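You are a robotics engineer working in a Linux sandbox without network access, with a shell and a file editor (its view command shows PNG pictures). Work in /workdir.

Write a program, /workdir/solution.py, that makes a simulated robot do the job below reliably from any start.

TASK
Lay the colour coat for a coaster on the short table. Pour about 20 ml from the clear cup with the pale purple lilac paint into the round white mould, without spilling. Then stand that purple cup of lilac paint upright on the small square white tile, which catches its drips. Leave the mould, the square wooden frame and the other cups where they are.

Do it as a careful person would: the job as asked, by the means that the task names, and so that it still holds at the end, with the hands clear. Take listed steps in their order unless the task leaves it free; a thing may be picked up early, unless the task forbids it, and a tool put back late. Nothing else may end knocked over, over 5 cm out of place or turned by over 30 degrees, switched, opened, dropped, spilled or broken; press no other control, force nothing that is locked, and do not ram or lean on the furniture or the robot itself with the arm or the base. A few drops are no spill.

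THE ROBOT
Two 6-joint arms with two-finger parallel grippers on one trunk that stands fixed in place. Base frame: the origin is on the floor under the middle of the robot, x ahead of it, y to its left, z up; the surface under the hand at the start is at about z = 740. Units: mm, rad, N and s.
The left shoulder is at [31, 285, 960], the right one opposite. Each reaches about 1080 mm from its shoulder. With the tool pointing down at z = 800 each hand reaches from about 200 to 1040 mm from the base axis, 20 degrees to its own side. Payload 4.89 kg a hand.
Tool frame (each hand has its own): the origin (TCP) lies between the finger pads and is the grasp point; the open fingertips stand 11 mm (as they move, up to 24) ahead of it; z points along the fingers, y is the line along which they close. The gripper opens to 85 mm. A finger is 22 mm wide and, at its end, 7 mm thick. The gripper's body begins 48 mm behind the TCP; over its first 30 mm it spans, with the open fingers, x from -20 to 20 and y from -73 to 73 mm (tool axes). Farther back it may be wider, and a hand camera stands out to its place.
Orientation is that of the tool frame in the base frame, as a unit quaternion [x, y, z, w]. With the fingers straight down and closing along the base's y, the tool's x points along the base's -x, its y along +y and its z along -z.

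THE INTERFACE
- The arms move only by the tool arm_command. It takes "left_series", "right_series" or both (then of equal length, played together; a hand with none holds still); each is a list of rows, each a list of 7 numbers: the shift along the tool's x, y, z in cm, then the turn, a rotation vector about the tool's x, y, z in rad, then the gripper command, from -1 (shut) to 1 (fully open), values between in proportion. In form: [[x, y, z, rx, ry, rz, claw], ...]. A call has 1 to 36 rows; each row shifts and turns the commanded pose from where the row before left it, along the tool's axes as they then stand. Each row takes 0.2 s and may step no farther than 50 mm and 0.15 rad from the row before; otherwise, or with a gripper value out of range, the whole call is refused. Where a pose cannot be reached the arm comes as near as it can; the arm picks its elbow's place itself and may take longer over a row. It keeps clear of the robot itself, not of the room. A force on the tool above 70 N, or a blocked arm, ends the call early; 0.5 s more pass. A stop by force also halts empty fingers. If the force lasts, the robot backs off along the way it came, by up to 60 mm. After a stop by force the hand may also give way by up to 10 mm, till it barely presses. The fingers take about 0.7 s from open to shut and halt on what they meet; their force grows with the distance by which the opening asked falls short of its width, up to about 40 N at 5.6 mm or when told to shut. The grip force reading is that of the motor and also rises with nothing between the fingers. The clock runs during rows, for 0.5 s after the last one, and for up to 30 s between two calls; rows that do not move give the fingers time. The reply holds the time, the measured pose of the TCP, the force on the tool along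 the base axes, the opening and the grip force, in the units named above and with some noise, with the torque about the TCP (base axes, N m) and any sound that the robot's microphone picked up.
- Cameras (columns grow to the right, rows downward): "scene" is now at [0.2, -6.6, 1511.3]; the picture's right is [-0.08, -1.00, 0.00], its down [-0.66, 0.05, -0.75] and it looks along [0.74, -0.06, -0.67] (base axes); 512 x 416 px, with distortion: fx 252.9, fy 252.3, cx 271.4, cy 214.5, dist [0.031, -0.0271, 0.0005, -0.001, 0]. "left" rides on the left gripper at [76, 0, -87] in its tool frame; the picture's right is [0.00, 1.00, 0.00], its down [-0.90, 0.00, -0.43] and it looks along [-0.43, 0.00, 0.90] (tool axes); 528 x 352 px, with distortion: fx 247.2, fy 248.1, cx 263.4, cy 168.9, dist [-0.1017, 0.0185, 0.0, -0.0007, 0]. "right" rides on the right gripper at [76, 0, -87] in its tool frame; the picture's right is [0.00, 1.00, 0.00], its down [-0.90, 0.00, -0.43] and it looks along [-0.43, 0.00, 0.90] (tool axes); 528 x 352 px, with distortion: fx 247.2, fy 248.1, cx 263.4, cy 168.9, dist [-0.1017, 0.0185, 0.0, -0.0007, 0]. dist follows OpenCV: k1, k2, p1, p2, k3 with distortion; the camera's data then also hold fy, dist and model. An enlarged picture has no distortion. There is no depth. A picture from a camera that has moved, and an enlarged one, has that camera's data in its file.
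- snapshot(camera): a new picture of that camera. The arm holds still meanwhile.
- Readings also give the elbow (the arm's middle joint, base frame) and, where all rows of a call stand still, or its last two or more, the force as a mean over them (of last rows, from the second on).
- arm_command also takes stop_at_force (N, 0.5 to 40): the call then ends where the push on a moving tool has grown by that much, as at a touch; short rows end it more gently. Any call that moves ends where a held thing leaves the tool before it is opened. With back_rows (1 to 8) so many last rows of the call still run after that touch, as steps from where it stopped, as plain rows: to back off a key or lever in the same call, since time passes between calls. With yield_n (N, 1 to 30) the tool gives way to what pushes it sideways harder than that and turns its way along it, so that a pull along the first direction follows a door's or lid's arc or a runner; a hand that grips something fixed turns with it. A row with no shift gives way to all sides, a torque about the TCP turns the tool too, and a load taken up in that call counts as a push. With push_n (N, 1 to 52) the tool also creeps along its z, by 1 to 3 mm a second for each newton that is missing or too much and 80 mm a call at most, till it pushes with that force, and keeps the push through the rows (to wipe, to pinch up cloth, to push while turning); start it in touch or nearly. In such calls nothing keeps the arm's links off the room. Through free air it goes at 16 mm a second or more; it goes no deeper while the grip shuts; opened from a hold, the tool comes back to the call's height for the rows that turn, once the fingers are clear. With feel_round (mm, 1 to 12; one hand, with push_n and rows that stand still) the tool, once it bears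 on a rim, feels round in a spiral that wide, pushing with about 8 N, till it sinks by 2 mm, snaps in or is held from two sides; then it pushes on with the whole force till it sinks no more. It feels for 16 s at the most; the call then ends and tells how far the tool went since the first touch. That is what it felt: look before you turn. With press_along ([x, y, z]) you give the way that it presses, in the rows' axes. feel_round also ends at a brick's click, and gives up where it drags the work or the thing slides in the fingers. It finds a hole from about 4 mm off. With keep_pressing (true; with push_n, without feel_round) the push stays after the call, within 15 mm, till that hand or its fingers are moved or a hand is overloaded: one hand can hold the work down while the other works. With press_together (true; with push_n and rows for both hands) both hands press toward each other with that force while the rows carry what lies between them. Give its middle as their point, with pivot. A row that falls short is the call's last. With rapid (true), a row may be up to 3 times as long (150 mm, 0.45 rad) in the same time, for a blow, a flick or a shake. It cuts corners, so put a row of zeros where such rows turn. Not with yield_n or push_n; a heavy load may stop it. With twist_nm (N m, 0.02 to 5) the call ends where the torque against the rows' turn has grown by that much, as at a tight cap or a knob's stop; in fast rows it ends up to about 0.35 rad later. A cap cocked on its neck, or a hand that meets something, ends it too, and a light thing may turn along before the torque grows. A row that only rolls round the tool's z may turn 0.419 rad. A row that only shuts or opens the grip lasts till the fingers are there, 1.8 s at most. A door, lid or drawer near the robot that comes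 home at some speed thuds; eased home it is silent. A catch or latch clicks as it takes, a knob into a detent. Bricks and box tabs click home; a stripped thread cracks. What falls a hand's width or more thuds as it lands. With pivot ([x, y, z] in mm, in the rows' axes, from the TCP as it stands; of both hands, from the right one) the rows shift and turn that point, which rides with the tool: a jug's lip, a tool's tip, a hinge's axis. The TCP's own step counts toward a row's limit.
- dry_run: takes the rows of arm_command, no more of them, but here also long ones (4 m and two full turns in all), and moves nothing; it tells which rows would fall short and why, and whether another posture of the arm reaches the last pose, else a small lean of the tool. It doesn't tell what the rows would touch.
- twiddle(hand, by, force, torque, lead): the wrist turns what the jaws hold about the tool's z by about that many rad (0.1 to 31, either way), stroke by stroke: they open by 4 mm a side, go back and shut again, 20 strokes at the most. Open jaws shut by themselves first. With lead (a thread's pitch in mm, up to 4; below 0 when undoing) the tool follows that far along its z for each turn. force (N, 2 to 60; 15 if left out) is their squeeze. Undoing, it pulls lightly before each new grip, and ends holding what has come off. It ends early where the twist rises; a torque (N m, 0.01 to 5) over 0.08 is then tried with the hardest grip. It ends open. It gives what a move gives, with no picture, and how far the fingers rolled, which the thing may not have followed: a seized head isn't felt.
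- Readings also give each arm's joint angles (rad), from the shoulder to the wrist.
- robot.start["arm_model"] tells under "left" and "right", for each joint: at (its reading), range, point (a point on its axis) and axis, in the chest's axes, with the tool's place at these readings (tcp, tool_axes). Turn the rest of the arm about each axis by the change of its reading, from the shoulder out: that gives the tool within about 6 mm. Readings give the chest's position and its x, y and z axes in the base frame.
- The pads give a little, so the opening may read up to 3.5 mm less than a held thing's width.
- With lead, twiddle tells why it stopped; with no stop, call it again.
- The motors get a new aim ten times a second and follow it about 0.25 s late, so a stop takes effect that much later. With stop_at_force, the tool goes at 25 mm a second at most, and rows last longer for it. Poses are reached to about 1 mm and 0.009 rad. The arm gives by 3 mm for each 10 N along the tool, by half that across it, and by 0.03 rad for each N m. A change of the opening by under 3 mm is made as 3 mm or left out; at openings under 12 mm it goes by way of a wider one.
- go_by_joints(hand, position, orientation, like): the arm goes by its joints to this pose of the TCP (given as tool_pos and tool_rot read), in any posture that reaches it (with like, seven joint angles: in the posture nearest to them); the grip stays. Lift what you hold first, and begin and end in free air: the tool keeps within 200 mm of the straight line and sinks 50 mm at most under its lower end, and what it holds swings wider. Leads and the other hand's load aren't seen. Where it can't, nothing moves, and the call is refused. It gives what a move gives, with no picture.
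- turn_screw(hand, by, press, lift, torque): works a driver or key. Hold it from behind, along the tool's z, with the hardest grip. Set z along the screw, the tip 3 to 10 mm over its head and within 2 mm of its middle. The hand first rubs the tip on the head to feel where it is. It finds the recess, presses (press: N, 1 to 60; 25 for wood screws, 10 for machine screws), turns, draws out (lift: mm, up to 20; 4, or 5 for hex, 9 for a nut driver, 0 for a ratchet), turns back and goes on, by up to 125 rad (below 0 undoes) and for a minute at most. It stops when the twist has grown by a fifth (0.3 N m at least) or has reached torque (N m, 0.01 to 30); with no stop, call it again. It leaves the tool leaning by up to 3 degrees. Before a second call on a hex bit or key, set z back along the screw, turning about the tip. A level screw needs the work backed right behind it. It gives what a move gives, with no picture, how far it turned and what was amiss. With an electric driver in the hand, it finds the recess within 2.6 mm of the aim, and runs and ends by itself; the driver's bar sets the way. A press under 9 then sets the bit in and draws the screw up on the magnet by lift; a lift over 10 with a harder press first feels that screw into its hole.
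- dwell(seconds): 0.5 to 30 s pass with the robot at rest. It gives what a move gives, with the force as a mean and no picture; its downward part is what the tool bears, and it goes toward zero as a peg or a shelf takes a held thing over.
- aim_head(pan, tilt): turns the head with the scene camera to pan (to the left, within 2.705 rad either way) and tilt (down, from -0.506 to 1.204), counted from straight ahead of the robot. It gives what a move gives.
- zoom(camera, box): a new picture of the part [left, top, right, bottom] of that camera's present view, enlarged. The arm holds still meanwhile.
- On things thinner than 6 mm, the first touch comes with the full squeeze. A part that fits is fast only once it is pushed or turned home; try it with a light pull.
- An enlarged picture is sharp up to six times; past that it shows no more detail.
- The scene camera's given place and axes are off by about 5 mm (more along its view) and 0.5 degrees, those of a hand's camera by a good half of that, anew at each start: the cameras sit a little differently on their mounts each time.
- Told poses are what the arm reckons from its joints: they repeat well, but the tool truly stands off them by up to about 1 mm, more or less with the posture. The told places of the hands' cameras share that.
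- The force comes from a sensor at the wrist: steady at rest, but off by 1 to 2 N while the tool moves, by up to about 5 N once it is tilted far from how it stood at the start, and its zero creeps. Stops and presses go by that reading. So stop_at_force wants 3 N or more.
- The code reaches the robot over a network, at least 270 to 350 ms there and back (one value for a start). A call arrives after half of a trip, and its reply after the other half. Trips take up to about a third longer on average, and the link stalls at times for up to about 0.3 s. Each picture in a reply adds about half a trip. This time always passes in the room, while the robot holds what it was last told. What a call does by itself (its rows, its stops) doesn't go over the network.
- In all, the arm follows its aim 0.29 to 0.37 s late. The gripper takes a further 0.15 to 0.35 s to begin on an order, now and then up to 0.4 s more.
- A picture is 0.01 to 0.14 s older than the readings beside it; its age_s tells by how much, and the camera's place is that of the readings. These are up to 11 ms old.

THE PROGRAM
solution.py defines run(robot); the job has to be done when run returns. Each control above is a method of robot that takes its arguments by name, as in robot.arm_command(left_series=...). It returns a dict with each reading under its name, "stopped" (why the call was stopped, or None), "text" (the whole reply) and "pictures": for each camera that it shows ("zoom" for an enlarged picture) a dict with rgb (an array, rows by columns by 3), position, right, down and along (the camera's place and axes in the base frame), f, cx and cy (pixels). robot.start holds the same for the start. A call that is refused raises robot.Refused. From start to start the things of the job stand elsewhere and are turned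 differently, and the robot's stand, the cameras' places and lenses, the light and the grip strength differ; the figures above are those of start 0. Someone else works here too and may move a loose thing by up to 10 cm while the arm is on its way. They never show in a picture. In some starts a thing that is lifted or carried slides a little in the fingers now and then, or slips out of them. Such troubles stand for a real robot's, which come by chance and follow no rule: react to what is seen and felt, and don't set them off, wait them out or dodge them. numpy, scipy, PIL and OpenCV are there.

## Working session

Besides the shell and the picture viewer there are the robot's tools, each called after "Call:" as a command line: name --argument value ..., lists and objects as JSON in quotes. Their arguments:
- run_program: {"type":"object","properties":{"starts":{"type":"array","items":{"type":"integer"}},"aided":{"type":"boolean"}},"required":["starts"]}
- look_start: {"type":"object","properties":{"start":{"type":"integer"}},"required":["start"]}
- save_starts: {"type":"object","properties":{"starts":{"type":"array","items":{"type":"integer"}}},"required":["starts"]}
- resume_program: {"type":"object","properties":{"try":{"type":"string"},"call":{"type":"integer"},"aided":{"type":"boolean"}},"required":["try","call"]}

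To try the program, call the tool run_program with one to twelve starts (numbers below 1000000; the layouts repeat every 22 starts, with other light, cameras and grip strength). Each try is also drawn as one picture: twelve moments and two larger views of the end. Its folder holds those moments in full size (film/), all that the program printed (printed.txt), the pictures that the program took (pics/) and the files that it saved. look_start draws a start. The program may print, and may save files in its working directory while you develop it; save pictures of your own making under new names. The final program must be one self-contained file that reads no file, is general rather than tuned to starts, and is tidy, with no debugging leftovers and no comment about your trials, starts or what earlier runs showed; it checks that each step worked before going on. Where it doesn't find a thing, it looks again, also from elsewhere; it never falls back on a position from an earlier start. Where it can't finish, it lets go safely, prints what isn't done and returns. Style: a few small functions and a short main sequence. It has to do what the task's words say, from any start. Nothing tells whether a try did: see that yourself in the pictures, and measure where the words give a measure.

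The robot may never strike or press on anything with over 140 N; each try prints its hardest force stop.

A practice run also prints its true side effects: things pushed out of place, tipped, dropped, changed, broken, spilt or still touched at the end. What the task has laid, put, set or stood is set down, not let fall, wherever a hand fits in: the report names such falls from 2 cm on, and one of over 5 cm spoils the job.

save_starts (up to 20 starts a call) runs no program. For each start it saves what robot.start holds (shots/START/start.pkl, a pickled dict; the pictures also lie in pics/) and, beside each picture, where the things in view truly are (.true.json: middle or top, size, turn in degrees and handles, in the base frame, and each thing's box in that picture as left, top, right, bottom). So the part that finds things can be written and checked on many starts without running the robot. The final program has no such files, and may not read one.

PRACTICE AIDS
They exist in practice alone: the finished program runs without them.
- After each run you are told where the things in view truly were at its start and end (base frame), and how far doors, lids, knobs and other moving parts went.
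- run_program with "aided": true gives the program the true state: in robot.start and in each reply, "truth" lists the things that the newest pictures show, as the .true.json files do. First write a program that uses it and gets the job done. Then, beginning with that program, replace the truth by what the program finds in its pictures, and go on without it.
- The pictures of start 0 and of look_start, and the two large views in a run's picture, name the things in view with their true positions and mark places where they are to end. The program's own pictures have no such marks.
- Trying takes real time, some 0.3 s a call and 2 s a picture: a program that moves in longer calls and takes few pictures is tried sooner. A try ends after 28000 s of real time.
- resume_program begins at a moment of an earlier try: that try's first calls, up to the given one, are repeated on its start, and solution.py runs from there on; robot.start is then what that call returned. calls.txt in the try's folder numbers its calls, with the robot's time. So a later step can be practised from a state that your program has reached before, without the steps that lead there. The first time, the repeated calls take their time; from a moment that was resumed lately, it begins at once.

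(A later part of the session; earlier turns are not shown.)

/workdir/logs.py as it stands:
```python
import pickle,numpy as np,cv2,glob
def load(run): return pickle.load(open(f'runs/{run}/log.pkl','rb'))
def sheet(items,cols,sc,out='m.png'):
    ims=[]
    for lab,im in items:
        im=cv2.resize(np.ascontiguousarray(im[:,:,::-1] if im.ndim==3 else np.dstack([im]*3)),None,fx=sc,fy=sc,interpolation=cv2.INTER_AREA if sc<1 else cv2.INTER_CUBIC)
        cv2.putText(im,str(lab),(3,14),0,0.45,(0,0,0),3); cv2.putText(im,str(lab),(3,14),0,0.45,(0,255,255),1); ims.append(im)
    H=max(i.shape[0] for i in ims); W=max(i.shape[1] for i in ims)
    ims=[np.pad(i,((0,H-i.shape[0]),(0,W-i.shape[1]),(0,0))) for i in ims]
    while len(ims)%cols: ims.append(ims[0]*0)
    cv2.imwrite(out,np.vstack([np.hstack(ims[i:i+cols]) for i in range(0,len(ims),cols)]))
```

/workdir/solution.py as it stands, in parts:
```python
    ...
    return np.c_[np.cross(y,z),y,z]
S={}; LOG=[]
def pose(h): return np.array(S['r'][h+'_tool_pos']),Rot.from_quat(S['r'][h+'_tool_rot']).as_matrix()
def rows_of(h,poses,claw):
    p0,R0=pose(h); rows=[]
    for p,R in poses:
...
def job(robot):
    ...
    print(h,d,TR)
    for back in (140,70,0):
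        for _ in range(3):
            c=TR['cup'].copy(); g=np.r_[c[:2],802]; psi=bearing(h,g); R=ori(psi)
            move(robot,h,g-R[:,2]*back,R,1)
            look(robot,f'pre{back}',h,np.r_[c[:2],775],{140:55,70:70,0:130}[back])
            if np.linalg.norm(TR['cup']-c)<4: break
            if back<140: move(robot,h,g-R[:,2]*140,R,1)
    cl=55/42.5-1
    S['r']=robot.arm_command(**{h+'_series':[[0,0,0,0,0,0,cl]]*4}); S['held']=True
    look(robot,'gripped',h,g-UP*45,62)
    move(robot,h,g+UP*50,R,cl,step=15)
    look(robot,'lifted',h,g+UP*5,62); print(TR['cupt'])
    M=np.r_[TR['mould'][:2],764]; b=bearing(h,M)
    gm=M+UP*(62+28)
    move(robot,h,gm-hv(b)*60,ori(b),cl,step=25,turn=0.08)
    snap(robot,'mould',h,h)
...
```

View /workdir/m.png

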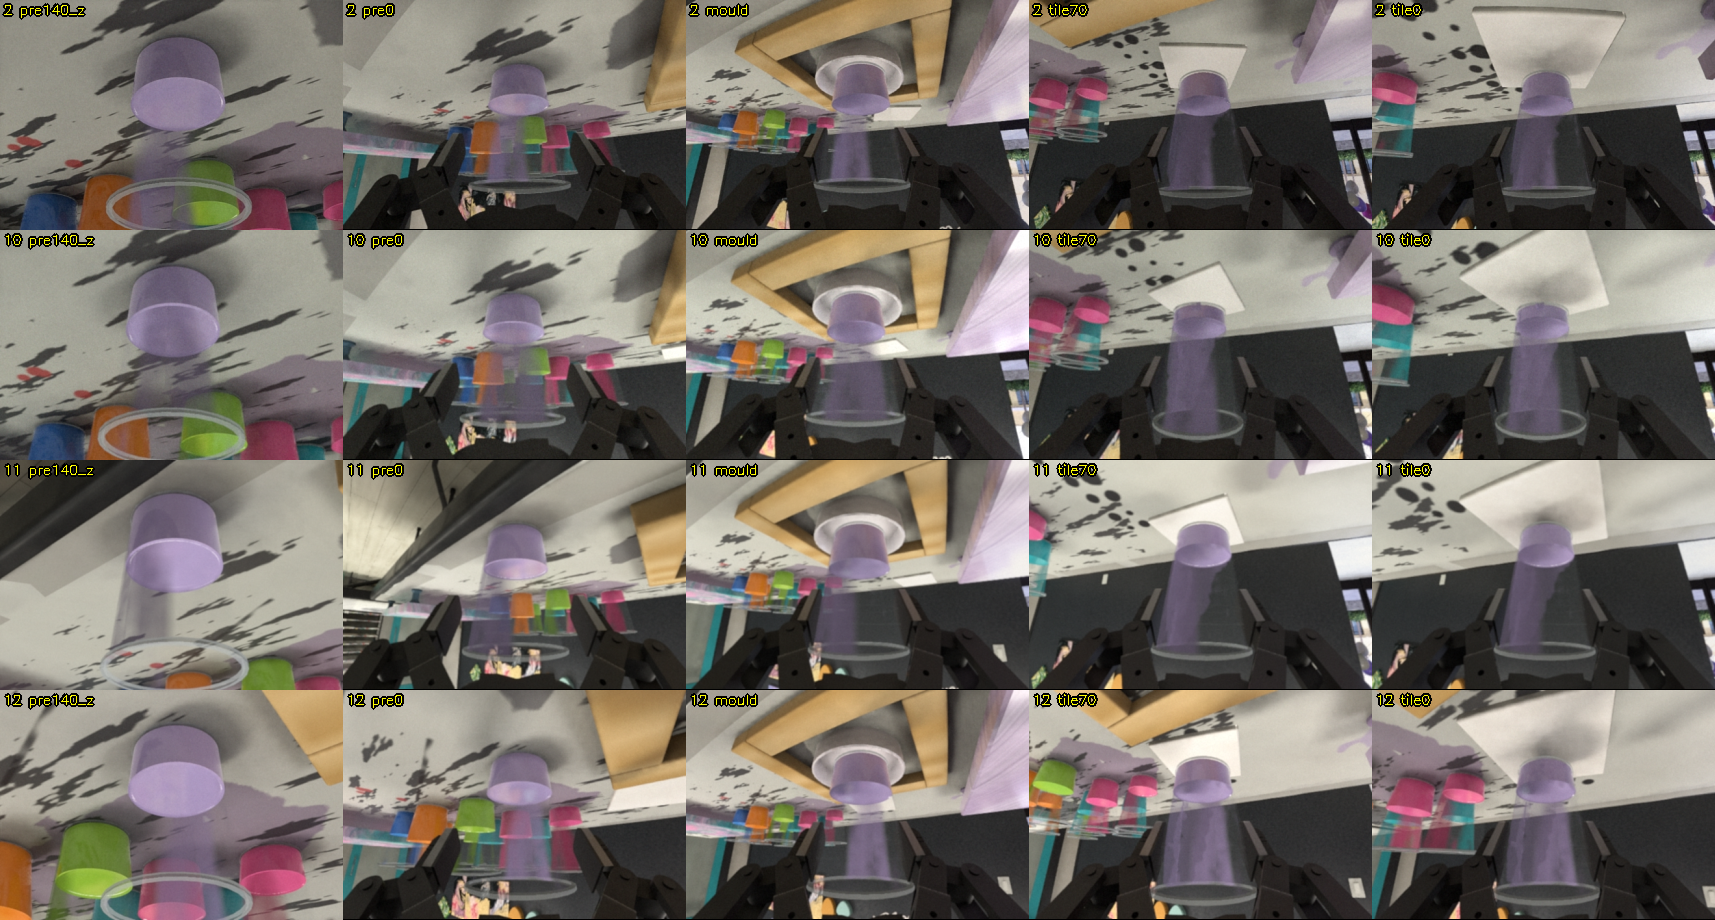

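View /workdir/m2.png

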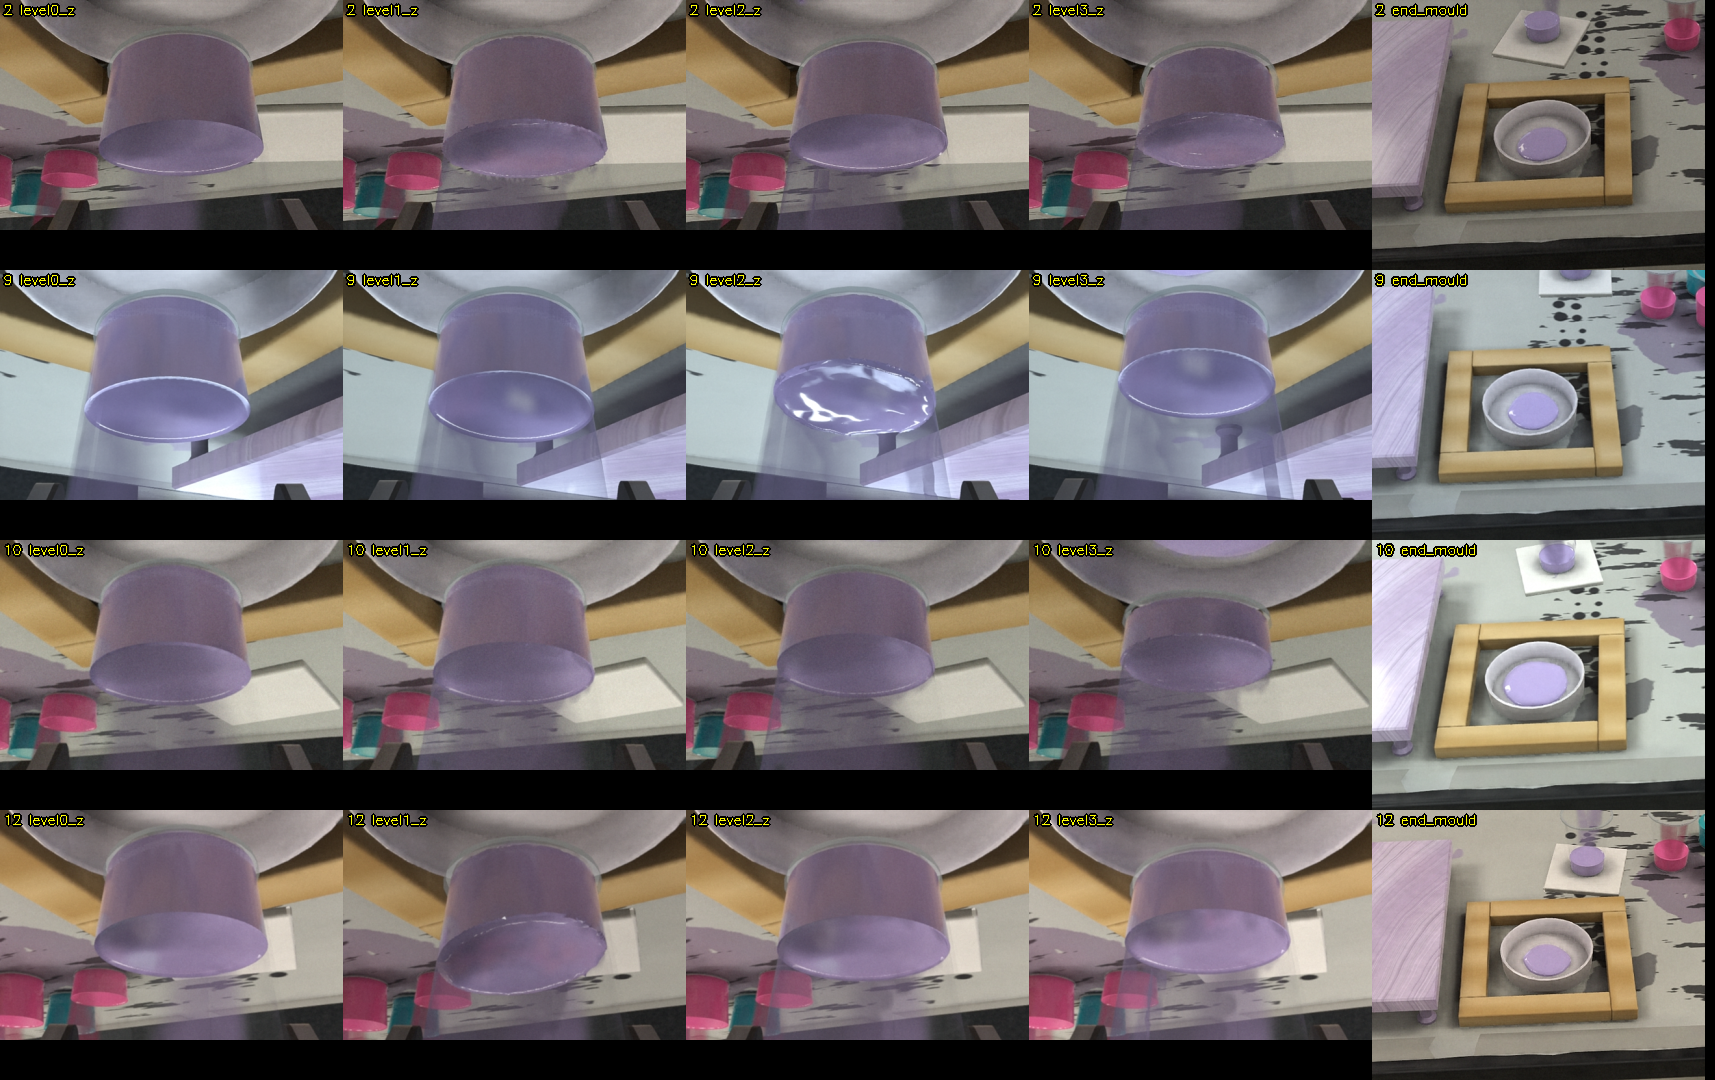

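```bash
cd /workdir && python3 - <<'E'
s=open('solution.py').read()
s=s.replace("S={}; LOG=[]","S={}; LOG=[]\nimport builtins\nOUT=open('out.txt','w')\ndef print(*a): builtins.print(*a,file=OUT,flush=True)")
s=s.replace("cl=55/42.5-1","cl=-1")
open('solution.py','w').write(s)
open('aided.py','w').write(s)
E
cat > creep.sh <<'E'
for d in "$@"; do echo == $d; grep -E "err" $d/out.txt | awk '{printf "%s/%s ", $(NF-1), $NF}' | sed 's/8[45]\.[0-9]\/0\.[0-9] //g'; echo; grep -o "'tilt': [0-9]*\|MOVED.*" $d/out.txt | tr -d "'" | tr '\n' ' '; echo; done
E
```

```text
(no output)
```

Call:
run_program --starts '[1,2,10,12]' --aided true

```text
start 1: the program ran to its end; ended at 154 s after 65 calls; force stops 0; side effects: cup lilac broken; picture: runs/006_start1/film.png
truly, at the start (base frame, mm): paint cup middle [780.0, -85.0, 783.0], turned 2.0 degrees; coaster mold middle [770.0, 65.0, 752.0], turned -90.0 degrees; ceramic tile middle [1016.0, 60.0, 743.0], turned -115.0 degrees; painting on push pins middle [818.0, 334.0, 764.0], turned -90.0 degrees
truly, at the end (base frame, mm): paint cup middle [1030.0, 52.0, 790.0], turned 12.0 degrees; coaster mold middle [770.0, 65.0, 752.0], turned -90.0 degrees; ceramic tile middle [1016.0, 60.0, 743.0], turned -115.0 degrees; painting on push pins middle [799.0, -536.0, 764.0], turned -90.0 degrees; painting on push pins middle [818.0, 334.0, 764.0], turned -90.0 degrees; paint cup middle [838.0, -331.0, 783.0], turned 9.0 degrees; paint cup middle [842.0, -263.0, 783.0], turned -25.0 degrees

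start 2: the program ran to its end; ended at 148 s after 65 calls; force stops 0; side effects: cup lilac broken; picture: runs/006_start2/film.png
truly, at the start (base frame, mm): paint cup middle [795.0, -84.0, 783.0], turned -35.0 degrees; coaster mold middle [820.0, 115.0, 752.0], turned -90.0 degrees; ceramic tile middle [1024.0, 128.0, 743.0], turned 161.0 degrees; paint cup middle [892.0, -213.0, 783.0], turned -25.0 degrees; paint cup middle [888.0, -281.0, 783.0], turned 9.0 degrees; paint cup middle [914.0, -139.0, 783.0], turned -141.0 degrees; painting on push pins middle [868.0, 383.0, 764.0], turned -90.0 degrees; paint cup middle [963.0, -302.0, 783.0], turned 83.0 degrees; paint cup middle [983.0, -126.0, 783.0], turned -38.0 degrees; paint cup middle [1006.0, -196.0, 783.0], turned -105.0 degrees; painting on push pins middle [849.0, -486.0, 764.0], turned -90.0 degrees; unpinned stretcher frame middle [820.0, 115.0, 749.0], turned -90.0 degrees; paint cup middle [1008.0, -55.0, 783.0], turned -163.0 degrees
truly, at the end (base frame, mm): paint cup middle [1026.0, 128.0, 790.0], turned -17.0 degrees; coaster mold middle [820.0, 115.0, 752.0], turned -90.0 degrees; ceramic tile middle [1024.0, 128.0, 743.0], turned 161.0 degrees; painting on push pins middle [849.0, -486.0, 764.0], turned -90.0 degrees; painting on push pins middle [868.0, 383.0, 764.0], turned -90.0 degrees

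start 10: the program ran to its end; ended at 151 s after 65 calls; force stops 0; side effects: cup lilac broken; picture: runs/006_start10/film.png
truly, at the start (base frame, mm): paint cup middle [788.0, -89.0, 783.0], turned 164.0 degrees; coaster mold middle [820.0, 115.0, 752.0], turned -90.0 degrees; ceramic tile middle [1047.0, 99.0, 743.0], turned 101.0 degrees; painting on push pins middle [868.0, 383.0, 764.0], turned -90.0 degrees
truly, at the end (base frame, mm): paint cup middle [1048.0, 99.0, 790.0], turned -174.0 degrees; coaster mold middle [820.0, 115.0, 752.0], turned -90.0 degrees; ceramic tile middle [1047.0, 99.0, 743.0], turned 101.0 degrees; painting on push pins middle [849.0, -486.0, 764.0], turned -90.0 degrees; painting on push pins middle [868.0, 383.0, 764.0], turned -90.0 degrees

start 12: the program ran to its end; ended at 157 s after 65 calls; force stops 0; side effects: cup lilac broken; picture: runs/006_start12/film.png
truly, at the start (base frame, mm): paint cup middle [871.0, -145.0, 783.0], turned 1.0 degrees; coaster mold middle [820.0, 15.0, 752.0], turned -90.0 degrees; ceramic tile middle [995.0, -40.0, 743.0], turned 169.0 degrees
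truly, at the end (base frame, mm): paint cup middle [999.0, -41.0, 790.0], turned 10.0 degrees; coaster mold middle [820.0, 15.0, 752.0], turned -90.0 degrees; ceramic tile middle [995.0, -40.0, 743.0], turned 169.0 degrees; painting on push pins middle [849.0, -586.0, 764.0], turned -90.0 degrees; paint cup middle [888.0, -381.0, 783.0], turned 9.0 degrees
```

```bash
cd /workdir && bash creep.sh runs/006_*
```

```text
== runs/006_start1
54.1/34.1 54.1/33.3 54.1/33.2 54.1/33.4 52.7/36.0 52.4/35.1 52.4/35.4 52.4/35.3 52.4/34.7 52.4/34.4 52.4/33.8 52.4/33.9 52.4/34.5 52.4/34.1 52.4/34.7 52.4/34.5 52.4/34.2 52.4/34.5 
tilt: 0 tilt: 1 tilt: 1 tilt: 57 tilt: 3 tilt: 64 tilt: 9 tilt: 67 tilt: 8 
== runs/006_start10
55.7/25.2 55.7/25.5 55.7/25.3 55.0/24.1 55.0/24.3 55.0/24.4 54.1/26.3 54.1/25.9 54.1/25.8 54.1/25.7 54.1/25.6 54.1/25.3 54.1/26.0 54.1/25.9 54.1/25.5 54.1/25.6 54.1/25.4 54.1/26.2 
tilt: 0 tilt: 1 tilt: 0 tilt: 61 tilt: 3 tilt: 73 tilt: 3 tilt: 77 tilt: 3 
== runs/006_start12
51.3/30.2 49.0/30.7 49.0/31.5 49.0/31.5 49.0/31.1 49.0/30.9 49.0/30.5 49.0/31.0 49.0/31.2 49.0/30.6 49.0/30.7 49.0/30.9 49.0/30.5 49.0/30.3 49.0/30.6 49.0/30.9 49.0/30.9 49.0/30.6 
tilt: 0 tilt: 1 tilt: 1 tilt: 60 tilt: 0 tilt: 71 tilt: 1 tilt: 73 tilt: 1 
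== runs/006_start2
55.2/24.0 55.2/24.3 55.2/24.3 55.2/25.1 55.2/23.7 55.2/24.0 55.2/24.1 55.2/24.3 55.2/24.3 53.5/25.8 53.5/25.8 53.5/25.8 53.5/25.8 53.5/25.1 53.5/25.3 53.5/24.9 53.5/25.5 53.5/25.2 
tilt: 0 tilt: 1 tilt: 1 tilt: 60 tilt: 0 tilt: 72 tilt: 0 tilt: 74 tilt: 0 
```

```bash
cd /workdir && sed -i 's/cl=-1$/cl=58.5\/42.5-1/' solution.py && grep -n "cl=" solution.py
```

```text
75:    cl=58.5/42.5-1
```

Call:
run_program --starts '[1,10,11,12,3,5]' --aided true

```text
start 1: the program ran to its end; ended at 154 s after 65 calls; force stops 0; side effects: none; picture: runs/007_start1/film.png
truly, at the start (base frame, mm): paint cup middle [780.0, -85.0, 783.0], turned 2.0 degrees; coaster mold middle [770.0, 65.0, 752.0], turned -90.0 degrees; ceramic tile middle [1016.0, 60.0, 743.0], turned -115.0 degrees; painting on push pins middle [818.0, 334.0, 764.0], turned -90.0 degrees
truly, at the end (base frame, mm): paint cup middle [1017.0, 59.0, 790.0], turned 15.0 degrees; coaster mold middle [770.0, 65.0, 752.0], turned -90.0 degrees; ceramic tile middle [1016.0, 60.0, 743.0], turned -115.0 degrees; painting on push pins middle [799.0, -536.0, 764.0], turned -90.0 degrees; painting on push pins middle [818.0, 334.0, 764.0], turned -90.0 degrees; paint cup middle [838.0, -331.0, 783.0], turned 9.0 degrees; paint cup middle [842.0, -263.0, 783.0], turned -25.0 degrees

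start 10: the program ran to its end; ended at 151 s after 65 calls; force stops 0; side effects: none; picture: runs/007_start10/film.png
truly, at the start (base frame, mm): paint cup middle [788.0, -89.0, 783.0], turned 164.0 degrees; coaster mold middle [820.0, 115.0, 752.0], turned -90.0 degrees; ceramic tile middle [1047.0, 99.0, 743.0], turned 101.0 degrees; painting on push pins middle [868.0, 383.0, 764.0], turned -90.0 degrees
truly, at the end (base frame, mm): paint cup middle [1050.0, 97.0, 790.0], turned -174.0 degrees; coaster mold middle [820.0, 115.0, 752.0], turned -90.0 degrees; ceramic tile middle [1047.0, 99.0, 743.0], turned 101.0 degrees; painting on push pins middle [849.0, -486.0, 764.0], turned -90.0 degrees; painting on push pins middle [868.0, 383.0, 764.0], turned -90.0 degrees

start 11: the program ran to its end; ended at 149 s after 65 calls; force stops 0; side effects: none; picture: runs/007_start11/film.png
truly, at the start (base frame, mm): paint cup middle [655.0, -115.0, 783.0], turned -162.0 degrees; coaster mold middle [770.0, 65.0, 752.0], turned -90.0 degrees; ceramic tile middle [1065.0, 94.0, 743.0], turned -175.0 degrees; painting on push pins middle [818.0, 334.0, 764.0], turned -90.0 degrees; paint cup middle [842.0, -263.0, 783.0], turned -25.0 degrees; paint cup middle [838.0, -331.0, 783.0], turned 9.0 degrees; paint cup middle [863.0, -189.0, 783.0], turned -141.0 degrees; unpinned stretcher frame middle [770.0, 65.0, 749.0], turned -90.0 degrees; paint cup middle [913.0, -352.0, 783.0], turned 83.0 degrees; paint cup middle [933.0, -176.0, 783.0], turned -38.0 degrees
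truly, at the end (base frame, mm): paint cup middle [1065.0, 93.0, 790.0], turned -138.0 degrees; coaster mold middle [770.0, 65.0, 752.0], turned -90.0 degrees; ceramic tile middle [1065.0, 94.0, 743.0], turned -175.0 degrees; painting on push pins middle [799.0, -536.0, 764.0], turned -90.0 degrees; painting on push pins middle [818.0, 334.0, 764.0], turned -90.0 degrees; paint cup middle [838.0, -331.0, 783.0], turned 9.0 degrees; paint cup middle [842.0, -263.0, 783.0], turned -25.0 degrees

start 12: the program ran to its end; ended at 158 s after 65 calls; force stops 0; side effects: none; picture: runs/007_start12/film.png
truly, at the start (base frame, mm): paint cup middle [871.0, -145.0, 783.0], turned 1.0 degrees; coaster mold middle [820.0, 15.0, 752.0], turned -90.0 degrees; ceramic tile middle [995.0, -40.0, 743.0], turned 169.0 degrees
truly, at the end (base frame, mm): paint cup middle [993.0, -38.0, 790.0], turned 9.0 degrees; coaster mold middle [820.0, 15.0, 752.0], turned -90.0 degrees; ceramic tile middle [995.0, -40.0, 743.0], turned 169.0 degrees; painting on push pins middle [849.0, -586.0, 764.0], turned -90.0 degrees; paint cup middle [888.0, -381.0, 783.0], turned 9.0 degrees

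start 3: the program ran to its end; ended at 153 s after 65 calls; force stops 0; side effects: none; picture: runs/007_start3/film.png
truly, at the start (base frame, mm): paint cup middle [693.0, -125.0, 783.0], turned 129.0 degrees; coaster mold middle [770.0, 65.0, 752.0], turned -90.0 degrees; ceramic tile middle [1038.0, 19.0, 743.0], turned -147.0 degrees; painting on push pins middle [818.0, 334.0, 764.0], turned -90.0 degrees; unpinned stretcher frame middle [770.0, 65.0, 749.0], turned -90.0 degrees; paint cup middle [842.0, -263.0, 783.0], turned -25.0 degrees; paint cup middle [863.0, -189.0, 783.0], turned -141.0 degrees; paint cup middle [838.0, -331.0, 783.0], turned 9.0 degrees
truly, at the end (base frame, mm): paint cup middle [1039.0, 19.0, 790.0], turned 149.0 degrees; coaster mold middle [770.0, 65.0, 752.0], turned -90.0 degrees; ceramic tile middle [1038.0, 19.0, 743.0], turned -147.0 degrees; painting on push pins middle [799.0, -536.0, 764.0], turned -90.0 degrees; painting on push pins middle [818.0, 334.0, 764.0], turned -90.0 degrees; paint cup middle [838.0, -331.0, 783.0], turned 9.0 degrees; paint cup middle [842.0, -263.0, 783.0], turned -25.0 degrees

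start 5: the program ran to its end; ended at 150 s after 65 calls; force stops 0; side effects: none; picture: runs/007_start5/film.png
truly, at the start (base frame, mm): paint cup middle [668.0, -153.0, 783.0], turned -86.0 degrees; coaster mold middle [770.0, 65.0, 752.0], turned -90.0 degrees; ceramic tile middle [974.0, 82.0, 743.0], turned -36.0 degrees; painting on push pins middle [818.0, 334.0, 764.0], turned -90.0 degrees; paint cup middle [842.0, -263.0, 783.0], turned -25.0 degrees; paint cup middle [838.0, -331.0, 783.0], turned 9.0 degrees; unpinned stretcher frame middle [770.0, 65.0, 749.0], turned -90.0 degrees; paint cup middle [863.0, -189.0, 783.0], turned -141.0 degrees; painting on push pins middle [799.0, -536.0, 764.0], turned -90.0 degrees
truly, at the end (base frame, mm): paint cup middle [973.0, 82.0, 790.0], turned -57.0 degrees; coaster mold middle [770.0, 65.0, 752.0], turned -90.0 degrees; ceramic tile middle [974.0, 82.0, 743.0], turned -36.0 degrees; painting on push pins middle [799.0, -536.0, 764.0], turned -90.0 degrees; painting on push pins middle [818.0, 334.0, 764.0], turned -90.0 degrees; paint cup middle [838.0, -331.0, 783.0], turned 9.0 degrees; paint cup middle [842.0, -263.0, 783.0], turned -25.0 degrees
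```

```bash
cd /workdir && bash creep.sh runs/007_*
```

```text
== runs/007_start1
60.5/4.9 60.5/4.9 60.5/4.4 60.5/4.6 60.5/4.9 59.5/3.0 59.5/2.7 59.5/2.8 59.5/2.9 59.2/1.8 59.2/2.1 59.2/2.5 59.2/2.2 59.2/1.9 59.2/2.5 59.2/2.2 59.2/2.0 58.8/0.8 
tilt: 0 tilt: 0 tilt: 0 tilt: 60 tilt: 2 tilt: 68 tilt: 3 tilt: 71 tilt: 4 
== runs/007_start10
61.4/7.1 61.4/7.3 61.4/7.2 61.4/7.1 61.4/7.6 61.4/6.9 61.4/6.6 61.4/7.5 61.4/7.7 61.4/7.5 61.4/7.4 61.4/7.8 60.8/5.2 60.5/4.7 60.5/4.3 60.5/4.4 60.5/4.2 60.2/4.6 
tilt: 0 tilt: 0 tilt: 0 tilt: 60 tilt: 0 tilt: 71 tilt: 0 tilt: 75 tilt: 3 
== runs/007_start11
61.2/7.2 61.2/7.7 61.2/7.6 61.2/8.3 61.2/7.7 61.2/7.5 61.2/7.8 61.2/7.7 61.2/7.3 61.2/6.8 61.2/7.6 61.2/7.4 61.2/7.8 61.2/7.8 61.2/7.1 61.2/7.4 61.2/7.8 61.2/7.3 
tilt: 0 tilt: 0 tilt: 0 tilt: 60 tilt: 0 tilt: 71 tilt: 0 tilt: 74 tilt: 0 
== runs/007_start12
60.4/3.8 60.4/4.4 60.0/3.3 60.0/3.5 60.0/3.0 60.0/3.1 59.7/2.6 59.7/3.0 59.7/3.1 59.3/2.9 59.3/2.3 59.7/2.0 59.7/1.9 59.7/1.8 59.7/2.3 59.3/2.2 59.3/1.6 58.5/0.4 
tilt: 0 tilt: 1 tilt: 3 tilt: 63 tilt: 6 tilt: 75 tilt: 3 tilt: 74 tilt: 2 
== runs/007_start3
60.8/8.0 60.8/7.7 60.8/7.6 60.8/8.3 60.8/7.8 60.8/7.8 60.8/8.2 60.8/8.0 60.8/8.0 60.8/8.3 60.8/8.3 60.8/8.1 60.8/7.6 60.8/7.7 60.8/7.5 60.8/7.7 60.8/7.6 60.8/8.0 
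tilt: 0 tilt: 0 tilt: 0 tilt: 60 tilt: 1 tilt: 71 tilt: 0 tilt: 74 tilt: 1 
== runs/007_start5
60.8/5.6 60.8/5.6 60.8/5.4 60.8/5.7 60.4/4.5 60.4/4.5 60.4/4.1 60.4/4.6 60.4/4.4 60.4/3.8 60.4/3.6 60.4/3.3 60.4/3.3 60.4/2.8 60.4/2.8 60.4/3.3 60.0/3.2 59.5/3.4 
tilt: 0 tilt: 0 tilt: 0 tilt: 59 tilt: 1 tilt: 70 tilt: 1 tilt: 74 tilt: 1 
```

```bash
cd /workdir && python3 -c "
from logs import *
it=[]
for run,tags in (('005_start10',('level2_z','level2')),('005_start9',('level3_z','level3')),('007_start5',('level2_z','level2')),('007_start3',('level3_z','pre70_z'))):
  for tag in tags:
    e=[e for e in load(run) if e['tag']==tag][0]
    im=e['pic']['rgb']; f=cv2.GaussianBlur(im.astype(np.float32),(0,0),1)
    l=np.log(f+25); m=l[...,2]-l[...,1]
    it+=[(run+tag,im),('',np.clip(100+m*450,0,255).astype(np.uint8))]
sheet(it,4,0.8)
"
```

```text
(no output)
```

View /workdir/m.png

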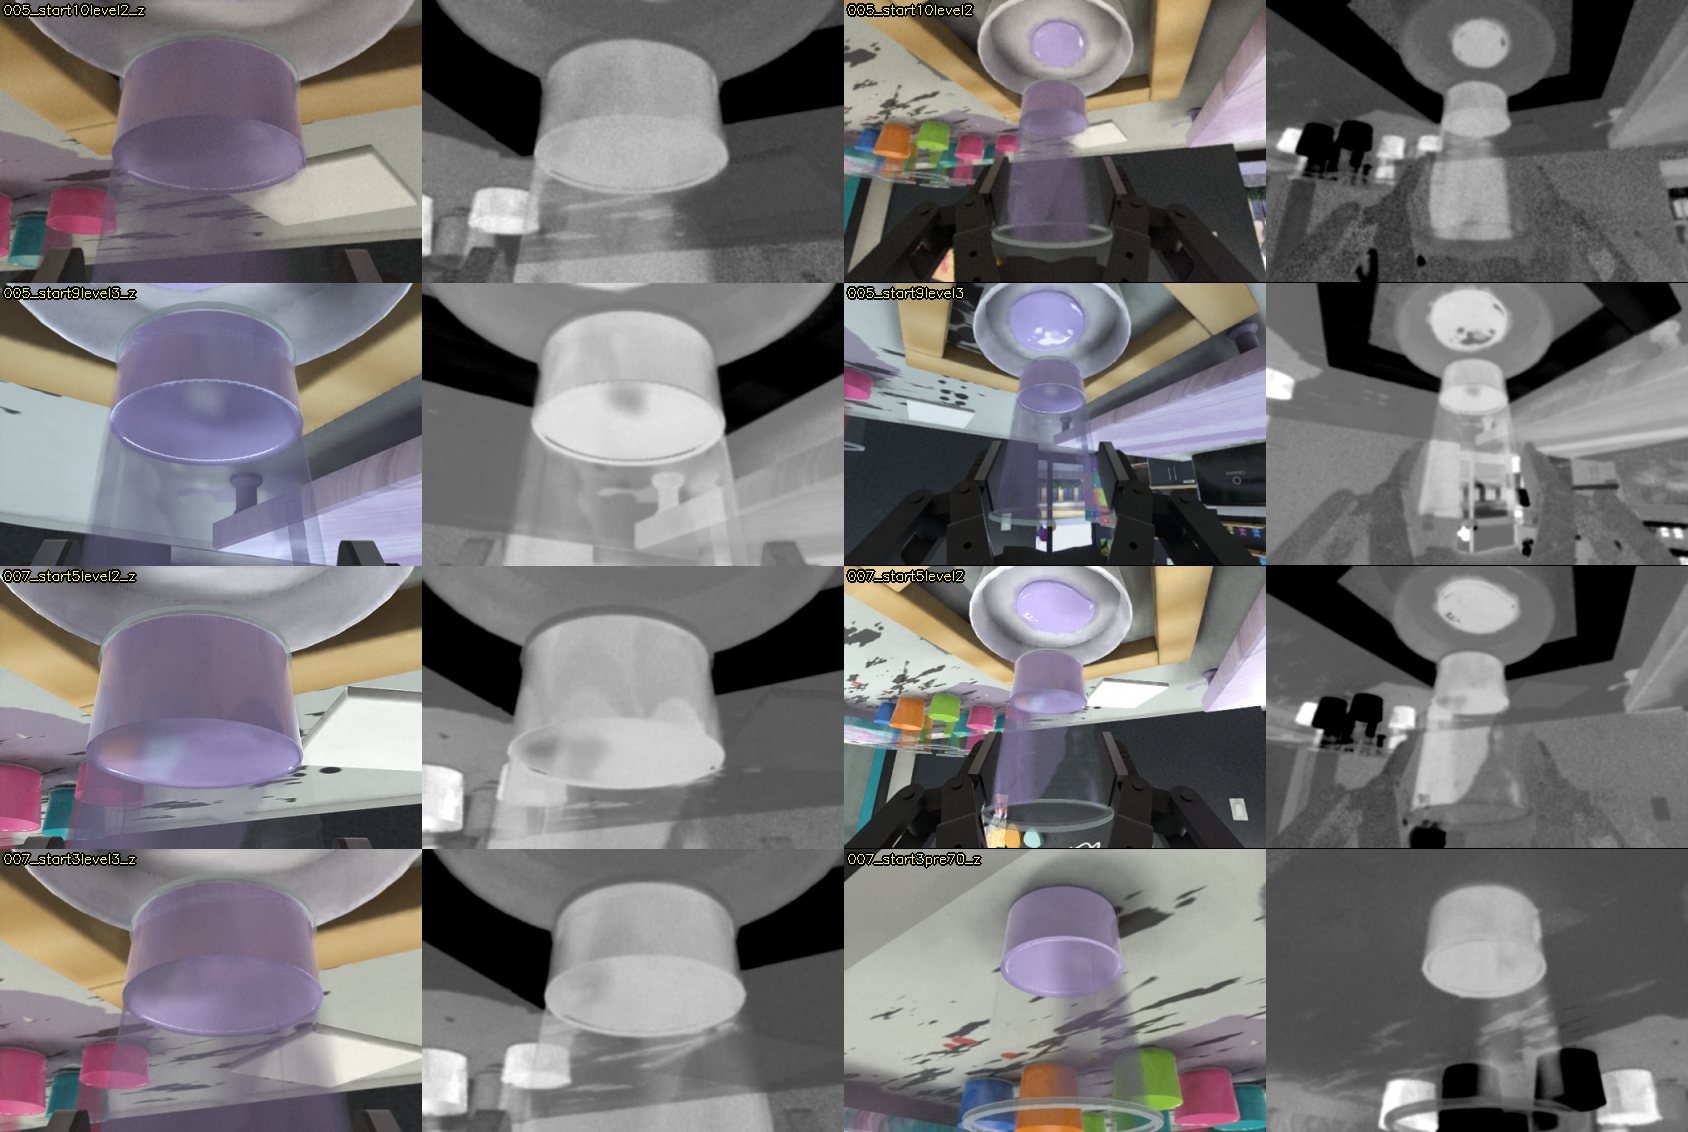

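```bash
cd /workdir && cat > vis.py <<'E'
import cv2, numpy as np
from scipy.optimize import differential_evolution, minimize
from scipy.spatial.transform import Rotation
UP=np.array([0,0,1.])
G=dict(r0=21.3,k=0.108,z0=1.5,R=32.0,H=84.0)
def unit(v): return v/np.linalg.norm(v,axis=-1,keepdims=True)
def project(pic,pts):
    d=pts-pic['position']; depth=np.maximum(d@pic['along'],1.0)
    x,y=d@pic['right']/depth,d@pic['down']/depth
    k1,k2,p1,p2,_=pic.get('dist',np.zeros(5)); r2=np.minimum(x*x+y*y,2.5); s=1+k1*r2+k2*r2*r2
    x,y=x*s+2*p1*x*y+p2*(r2+2*x*x),y*s+2*p2*x*y+p1*(r2+2*y*y)
    return np.stack([pic['cx']+pic['f']*x,pic['cy']+pic.get('fy',pic['f'])*y],-1)
def sample(img,uv): return cv2.remap(img,uv.astype(np.float32),None,cv2.INTER_LINEAR,borderMode=cv2.BORDER_REPLICATE)
def features(pic,blur):
    l=np.log(cv2.GaussianBlur(pic['rgb'].astype(np.float32),(0,0),blur)+25)
    return l[...,2]-l[...,1], l.mean(-1)
def across(pic,curve):
    uv=project(pic,curve); t=unit(np.gradient(uv,axis=-2)+1e-9)
    return uv,t[...,::-1]*[1,-1]
def cup_curves(eye,foot,axis,level,slope=None,G=G):
    """foot (S,3), axis (S,3), level (S,)"""
    r0,k,z0=G['r0'],G['k'],G['z0']
    to=eye-foot; high=(to*axis).sum(-1,keepdims=True); flat=to-high*axis
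    e1=unit(flat); e2=np.cross(axis,e1)
    a=np.arccos(np.clip((r0+k*(high-z0))/np.linalg.norm(flat,axis=-1,keepdims=True),-1,0.9))
    n=UP if slope is None else slope
    def wall(phi,z,r=None):
        r=r0+k*(z-z0) if r is None else r+0*phi
        return foot[:,None]+(z+0*phi)[...,None]*axis[:,None]+(r*np.cos(phi))[...,None]*e1[:,None]+(r*np.sin(phi))[...,None]*e2[:,None]
    def top(phi):
        m=((e1*n).sum(-1,keepdims=True)*np.cos(phi)+(e2*n).sum(-1,keepdims=True)*np.sin(phi))/(axis*n).sum(-1,keepdims=True)
        return (level[:,None]-m*(r0-k*z0))/(1+k*m)
    s=np.linspace(-1,1,32); u=np.linspace(0.08,0.92,12)
    near=a*s*0.95; far=np.pi+(np.pi-a)*s
    return dict(base=wall(near,z0),s1=wall(a+0*u,z0+(top(a)-z0)*u),far=wall(far,top(far)),s2=wall(-a+0*u,z0+(top(-a)-z0)*u[::-1]),
                near=wall(near,top(near)),rim=wall(np.linspace(-np.pi,np.pi,48)+0*a,G['H'],G['R']))
def cup_score(pic,F,C,gap,parts=False):
    tint,light=F; out={}
    for name,c in C.items():
        uv,n=across(pic,c)
        if name=='rim':
            w=pic['f']/np.linalg.norm(c-pic['position'],axis=-1,keepdims=True)*1.7+gap*0.5
            mid=sample(light,uv); v=np.tanh(np.minimum(mid-sample(light,uv+w*n),mid-sample(light,uv-w*n)).clip(0)/0.25)
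        else:
            dt=sample(tint,uv+gap*n)-sample(tint,uv-gap*n); dl=sample(light,uv+gap*n)-sample(light,uv-gap*n)
            v=np.tanh((dt+0.3*dl)/0.1) if name=='near' else np.tanh(dt/0.15)
        out[name]=v
    return out if parts else np.concatenate(list(out.values()),-1).mean(-1)
def draw(pic,C,sc=1):
    im=cv2.resize(pic['rgb'],None,fx=sc,fy=sc,interpolation=cv2.INTER_CUBIC).copy()
    for c in (C.values() if isinstance(C,dict) else C):
        for u,v in (project(pic,c.reshape(-1,3))+0.5)*sc-0.5: cv2.circle(im,(int(u*16),int(v*16)),14,(255,255,0),-1,cv2.LINE_AA,4)
    return im
E
cat > calib.py <<'E'
from vis import *; from logs import *
np.set_printoptions(precision=3,suppress=True,linewidth=200)
it=[]
for run in ('005_start1','005_start2','005_start9','005_start10','005_start11','005_start12','007_start3','007_start5'):
    L={e['tag']:e for e in load(run)}
    c=np.array(L['start']['truth'][0]['centre']); pics=[L[t]['pic'] for t in ('pre140_z','pre70_z','pre0_z','gripped_z')][:3]
    Fs=[features(p,1.0) for p in pics]
    def curves(x,p):
        g=dict(r0=x[6][:,None],k=x[7][:,None],z0=1.5,R=x[8][:,None],H=x[9][:,None])
        return cup_curves(p['position'],np.array([c[0],c[1],740])+x[:3].T,unit(np.c_[x[4],x[5],1+0*x[4]]),x[3],G=g)
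    def cost(x,gap): return -sum(cup_score(p,F,curves(x,p),gap) for p,F in zip(pics,Fs))/3
    r=differential_evolution(cost,[(-6,6),(-6,6),(-6,6),(22,38),(-.015,.015),(-.015,.015),(20,23),(.08,.14),(30.5,33.5),(82,86)],args=(4,),vectorized=True,updating='deferred',popsize=12,maxiter=150,tol=0,polish=False,seed=0)
    r=differential_evolution(cost,[(v-w,v+w) for v,w in zip(r.x,[1.5,1.5,1.5,1,.01,.01,.6,.02,1,1.5])],args=(1.5,),vectorized=True,updating='deferred',popsize=12,maxiter=200,tol=0,polish=False,seed=0)
    print(run,r.x,round(r.fun,3))
    if run in ('005_start2','005_start11'): it+=[(run,draw(p,curves(r.x[:,None],p))) for p in pics]
sheet(it,3,1)
E
time python3 calib.py
```

```text
005_start1 [ 1.643 -3.768 -4.374 27.962  0.021 -0.016 21.194  0.121 32.501 84.808] -0.548
005_start2 [ 6.627 -0.665 -3.609 27.259  0.019 -0.012 21.324  0.12  32.386 84.687] -0.55
005_start9 [ 3.095  0.14  -2.122 26.402  0.014 -0.002 21.738  0.114 32.741 86.954] -0.465
005_start10 [ 3.474 -1.495 -2.399 25.185  0.01  -0.017 21.419  0.119 32.382 85.176] -0.495
005_start11 [ 1.116  1.007 -0.792 29.285  0.016 -0.018 21.411  0.112 32.285 84.543] -0.531
005_start12 [-0.645  3.301  1.859 24.761  0.017 -0.012 21.225  0.131 32.562 85.38 ] -0.468
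007_start3 [ 1.029  2.891  1.086 24.364  0.014 -0.018 21.294  0.113 32.378 84.537] -0.526
007_start5 [-4.816  1.019  4.194 30.434  0.021 -0.021 21.03   0.117 32.319 84.329] -0.544
real	0m31.223s
user	0m31.209s
sys	0m0.115s
```

View /workdir/m.png

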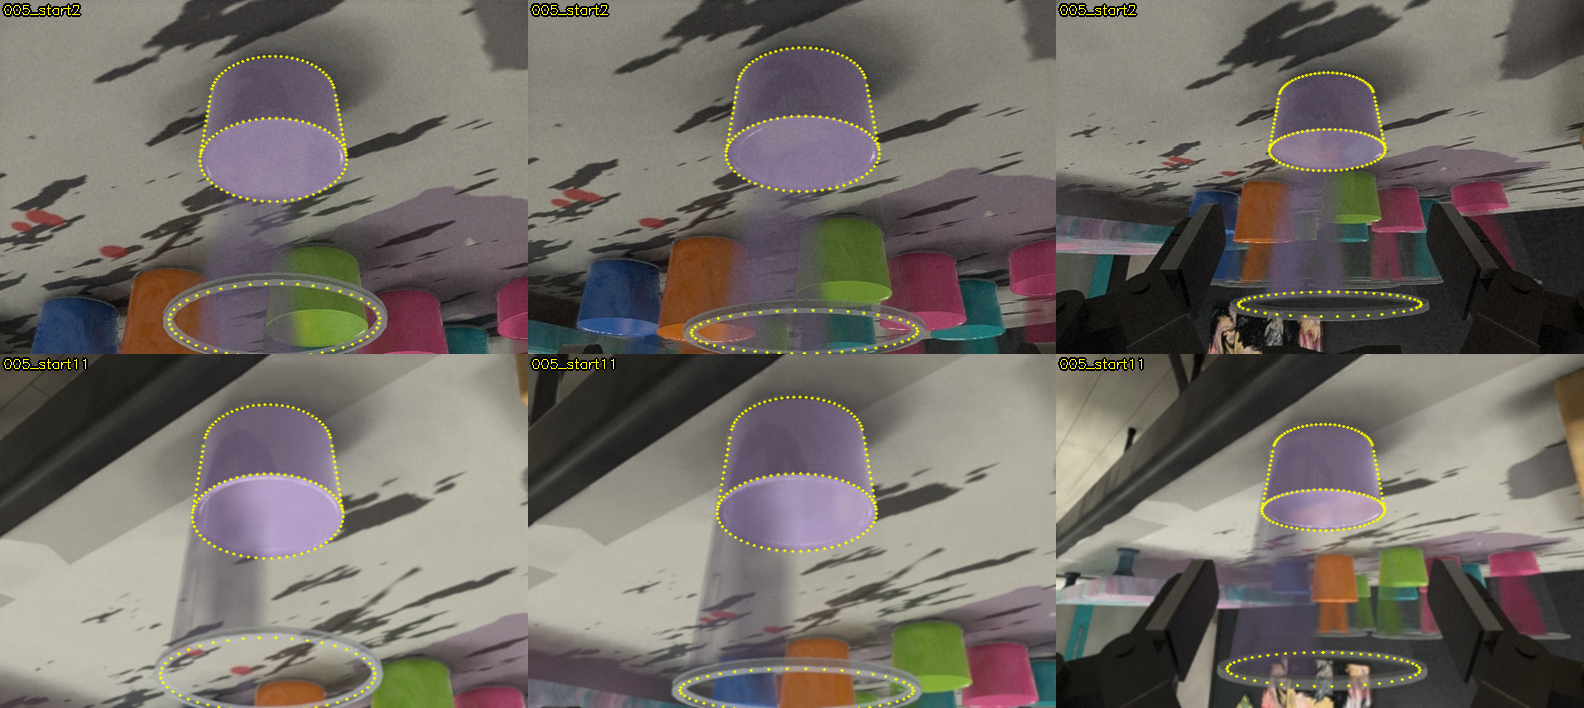

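```bash
cd /workdir && python3 -c "
from logs import *
it=[]
for run,tag,box in (('005_start2','pre140_z',(150,255,400,352)),('005_start2','pre0_z',(160,260,410,352)),('005_start10','level3',(150,255,400,352)),('005_start9','level3',(150,255,400,352)),('007_start5','level2',(150,255,400,352)),('007_start3','tilt2',(150,255,400,352))):
    e=[e for e in load(run) if e['tag']==tag][0]
    it+=[(run+tag,e['pic']['rgb'][box[1]:box[3],box[0]:box[2]])]
sheet(it,2,3)
"
```

```text
(no output)
```

View /workdir/m.png

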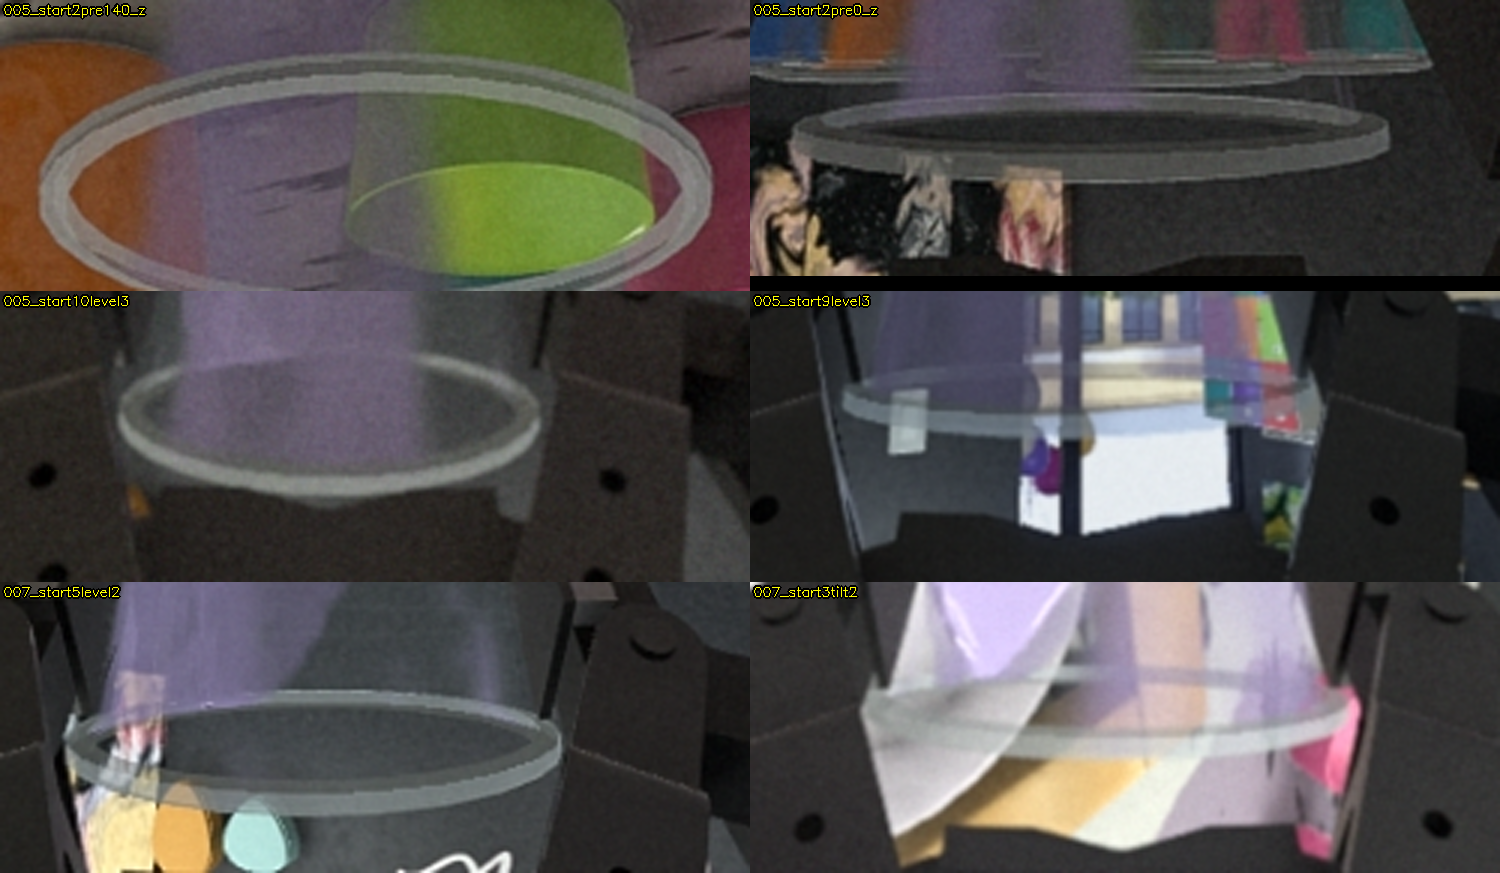

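```bash
cd /workdir && python3 - <<'E'
s=open('vis.py').read()
s=s.replace("rim=wall(np.linspace(-np.pi,np.pi,48)+0*a,G['H'],G['R']))","rim=wall(np.linspace(-np.pi,np.pi,40)+0*a,G['H'],G['R']),rim2=wall(np.linspace(-1.6,1.6,24)+0*a,G['H']-G['T'],G['R']))")
a=s.index("        if name=='rim':"); b=s.index("        out[name]=v")
s=s[:a]+"""        dt=sample(tint,uv+gap*n)-sample(tint,uv-gap*n); dl=sample(light,uv+gap*n)-sample(light,uv-gap*n)
        v=np.tanh(abs(dl)/0.3) if name[:3]=='rim' else np.tanh((dt+0.3*dl)/0.1) if name=='near' else np.tanh(dt/0.15)
"""+s[b:]
open('vis.py','w').write(s)
s=open('calib.py').read()
s=s.replace("H=x[9][:,None])","H=x[9][:,None],T=x[10][:,None])").replace("(30.5,33.5),(82,86)],args=(4,)","(32.5,35),(84,87),(2,3)],args=(3,)").replace("1,1.5])","1,1.5,.5])")
open('calib.py','w').write(s)
E
python3 calib.py
```

```text
005_start1 [ 2.981 -4.694 -4.835 28.038 -0.004  0.002 21.524  0.113 34.585 86.378  2.069] -0.601
005_start2 [ 7.449 -1.27  -3.469 27.036 -0.004  0.005 21.733  0.105 34.539 85.874  2.171] -0.591
005_start9 [ 2.948 -0.059 -1.478 26.195 -0.005 -0.004 21.855  0.106 34.904 87.168  2.066] -0.516
005_start10 [ 4.457 -2.203 -2.568 25.118 -0.012 -0.    21.725  0.108 34.653 86.554  2.18 ] -0.529
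005_start11 [ 1.862  0.235 -0.832 29.201 -0.002  0.    21.717  0.101 34.347 85.63   2.181] -0.562
005_start12 [ 0.594  2.455  1.617 24.662 -0.009  0.007 21.563  0.12  34.561 86.784  2.211] -0.503
007_start3 [ 1.847  2.103  1.144 24.101 -0.005  0.003 21.724  0.095 34.238 85.533  2.137] -0.566
007_start5 [-3.649  0.128  3.816 30.521 -0.004 -0.007 21.322  0.109 34.232 85.443  2.181] -0.577
```

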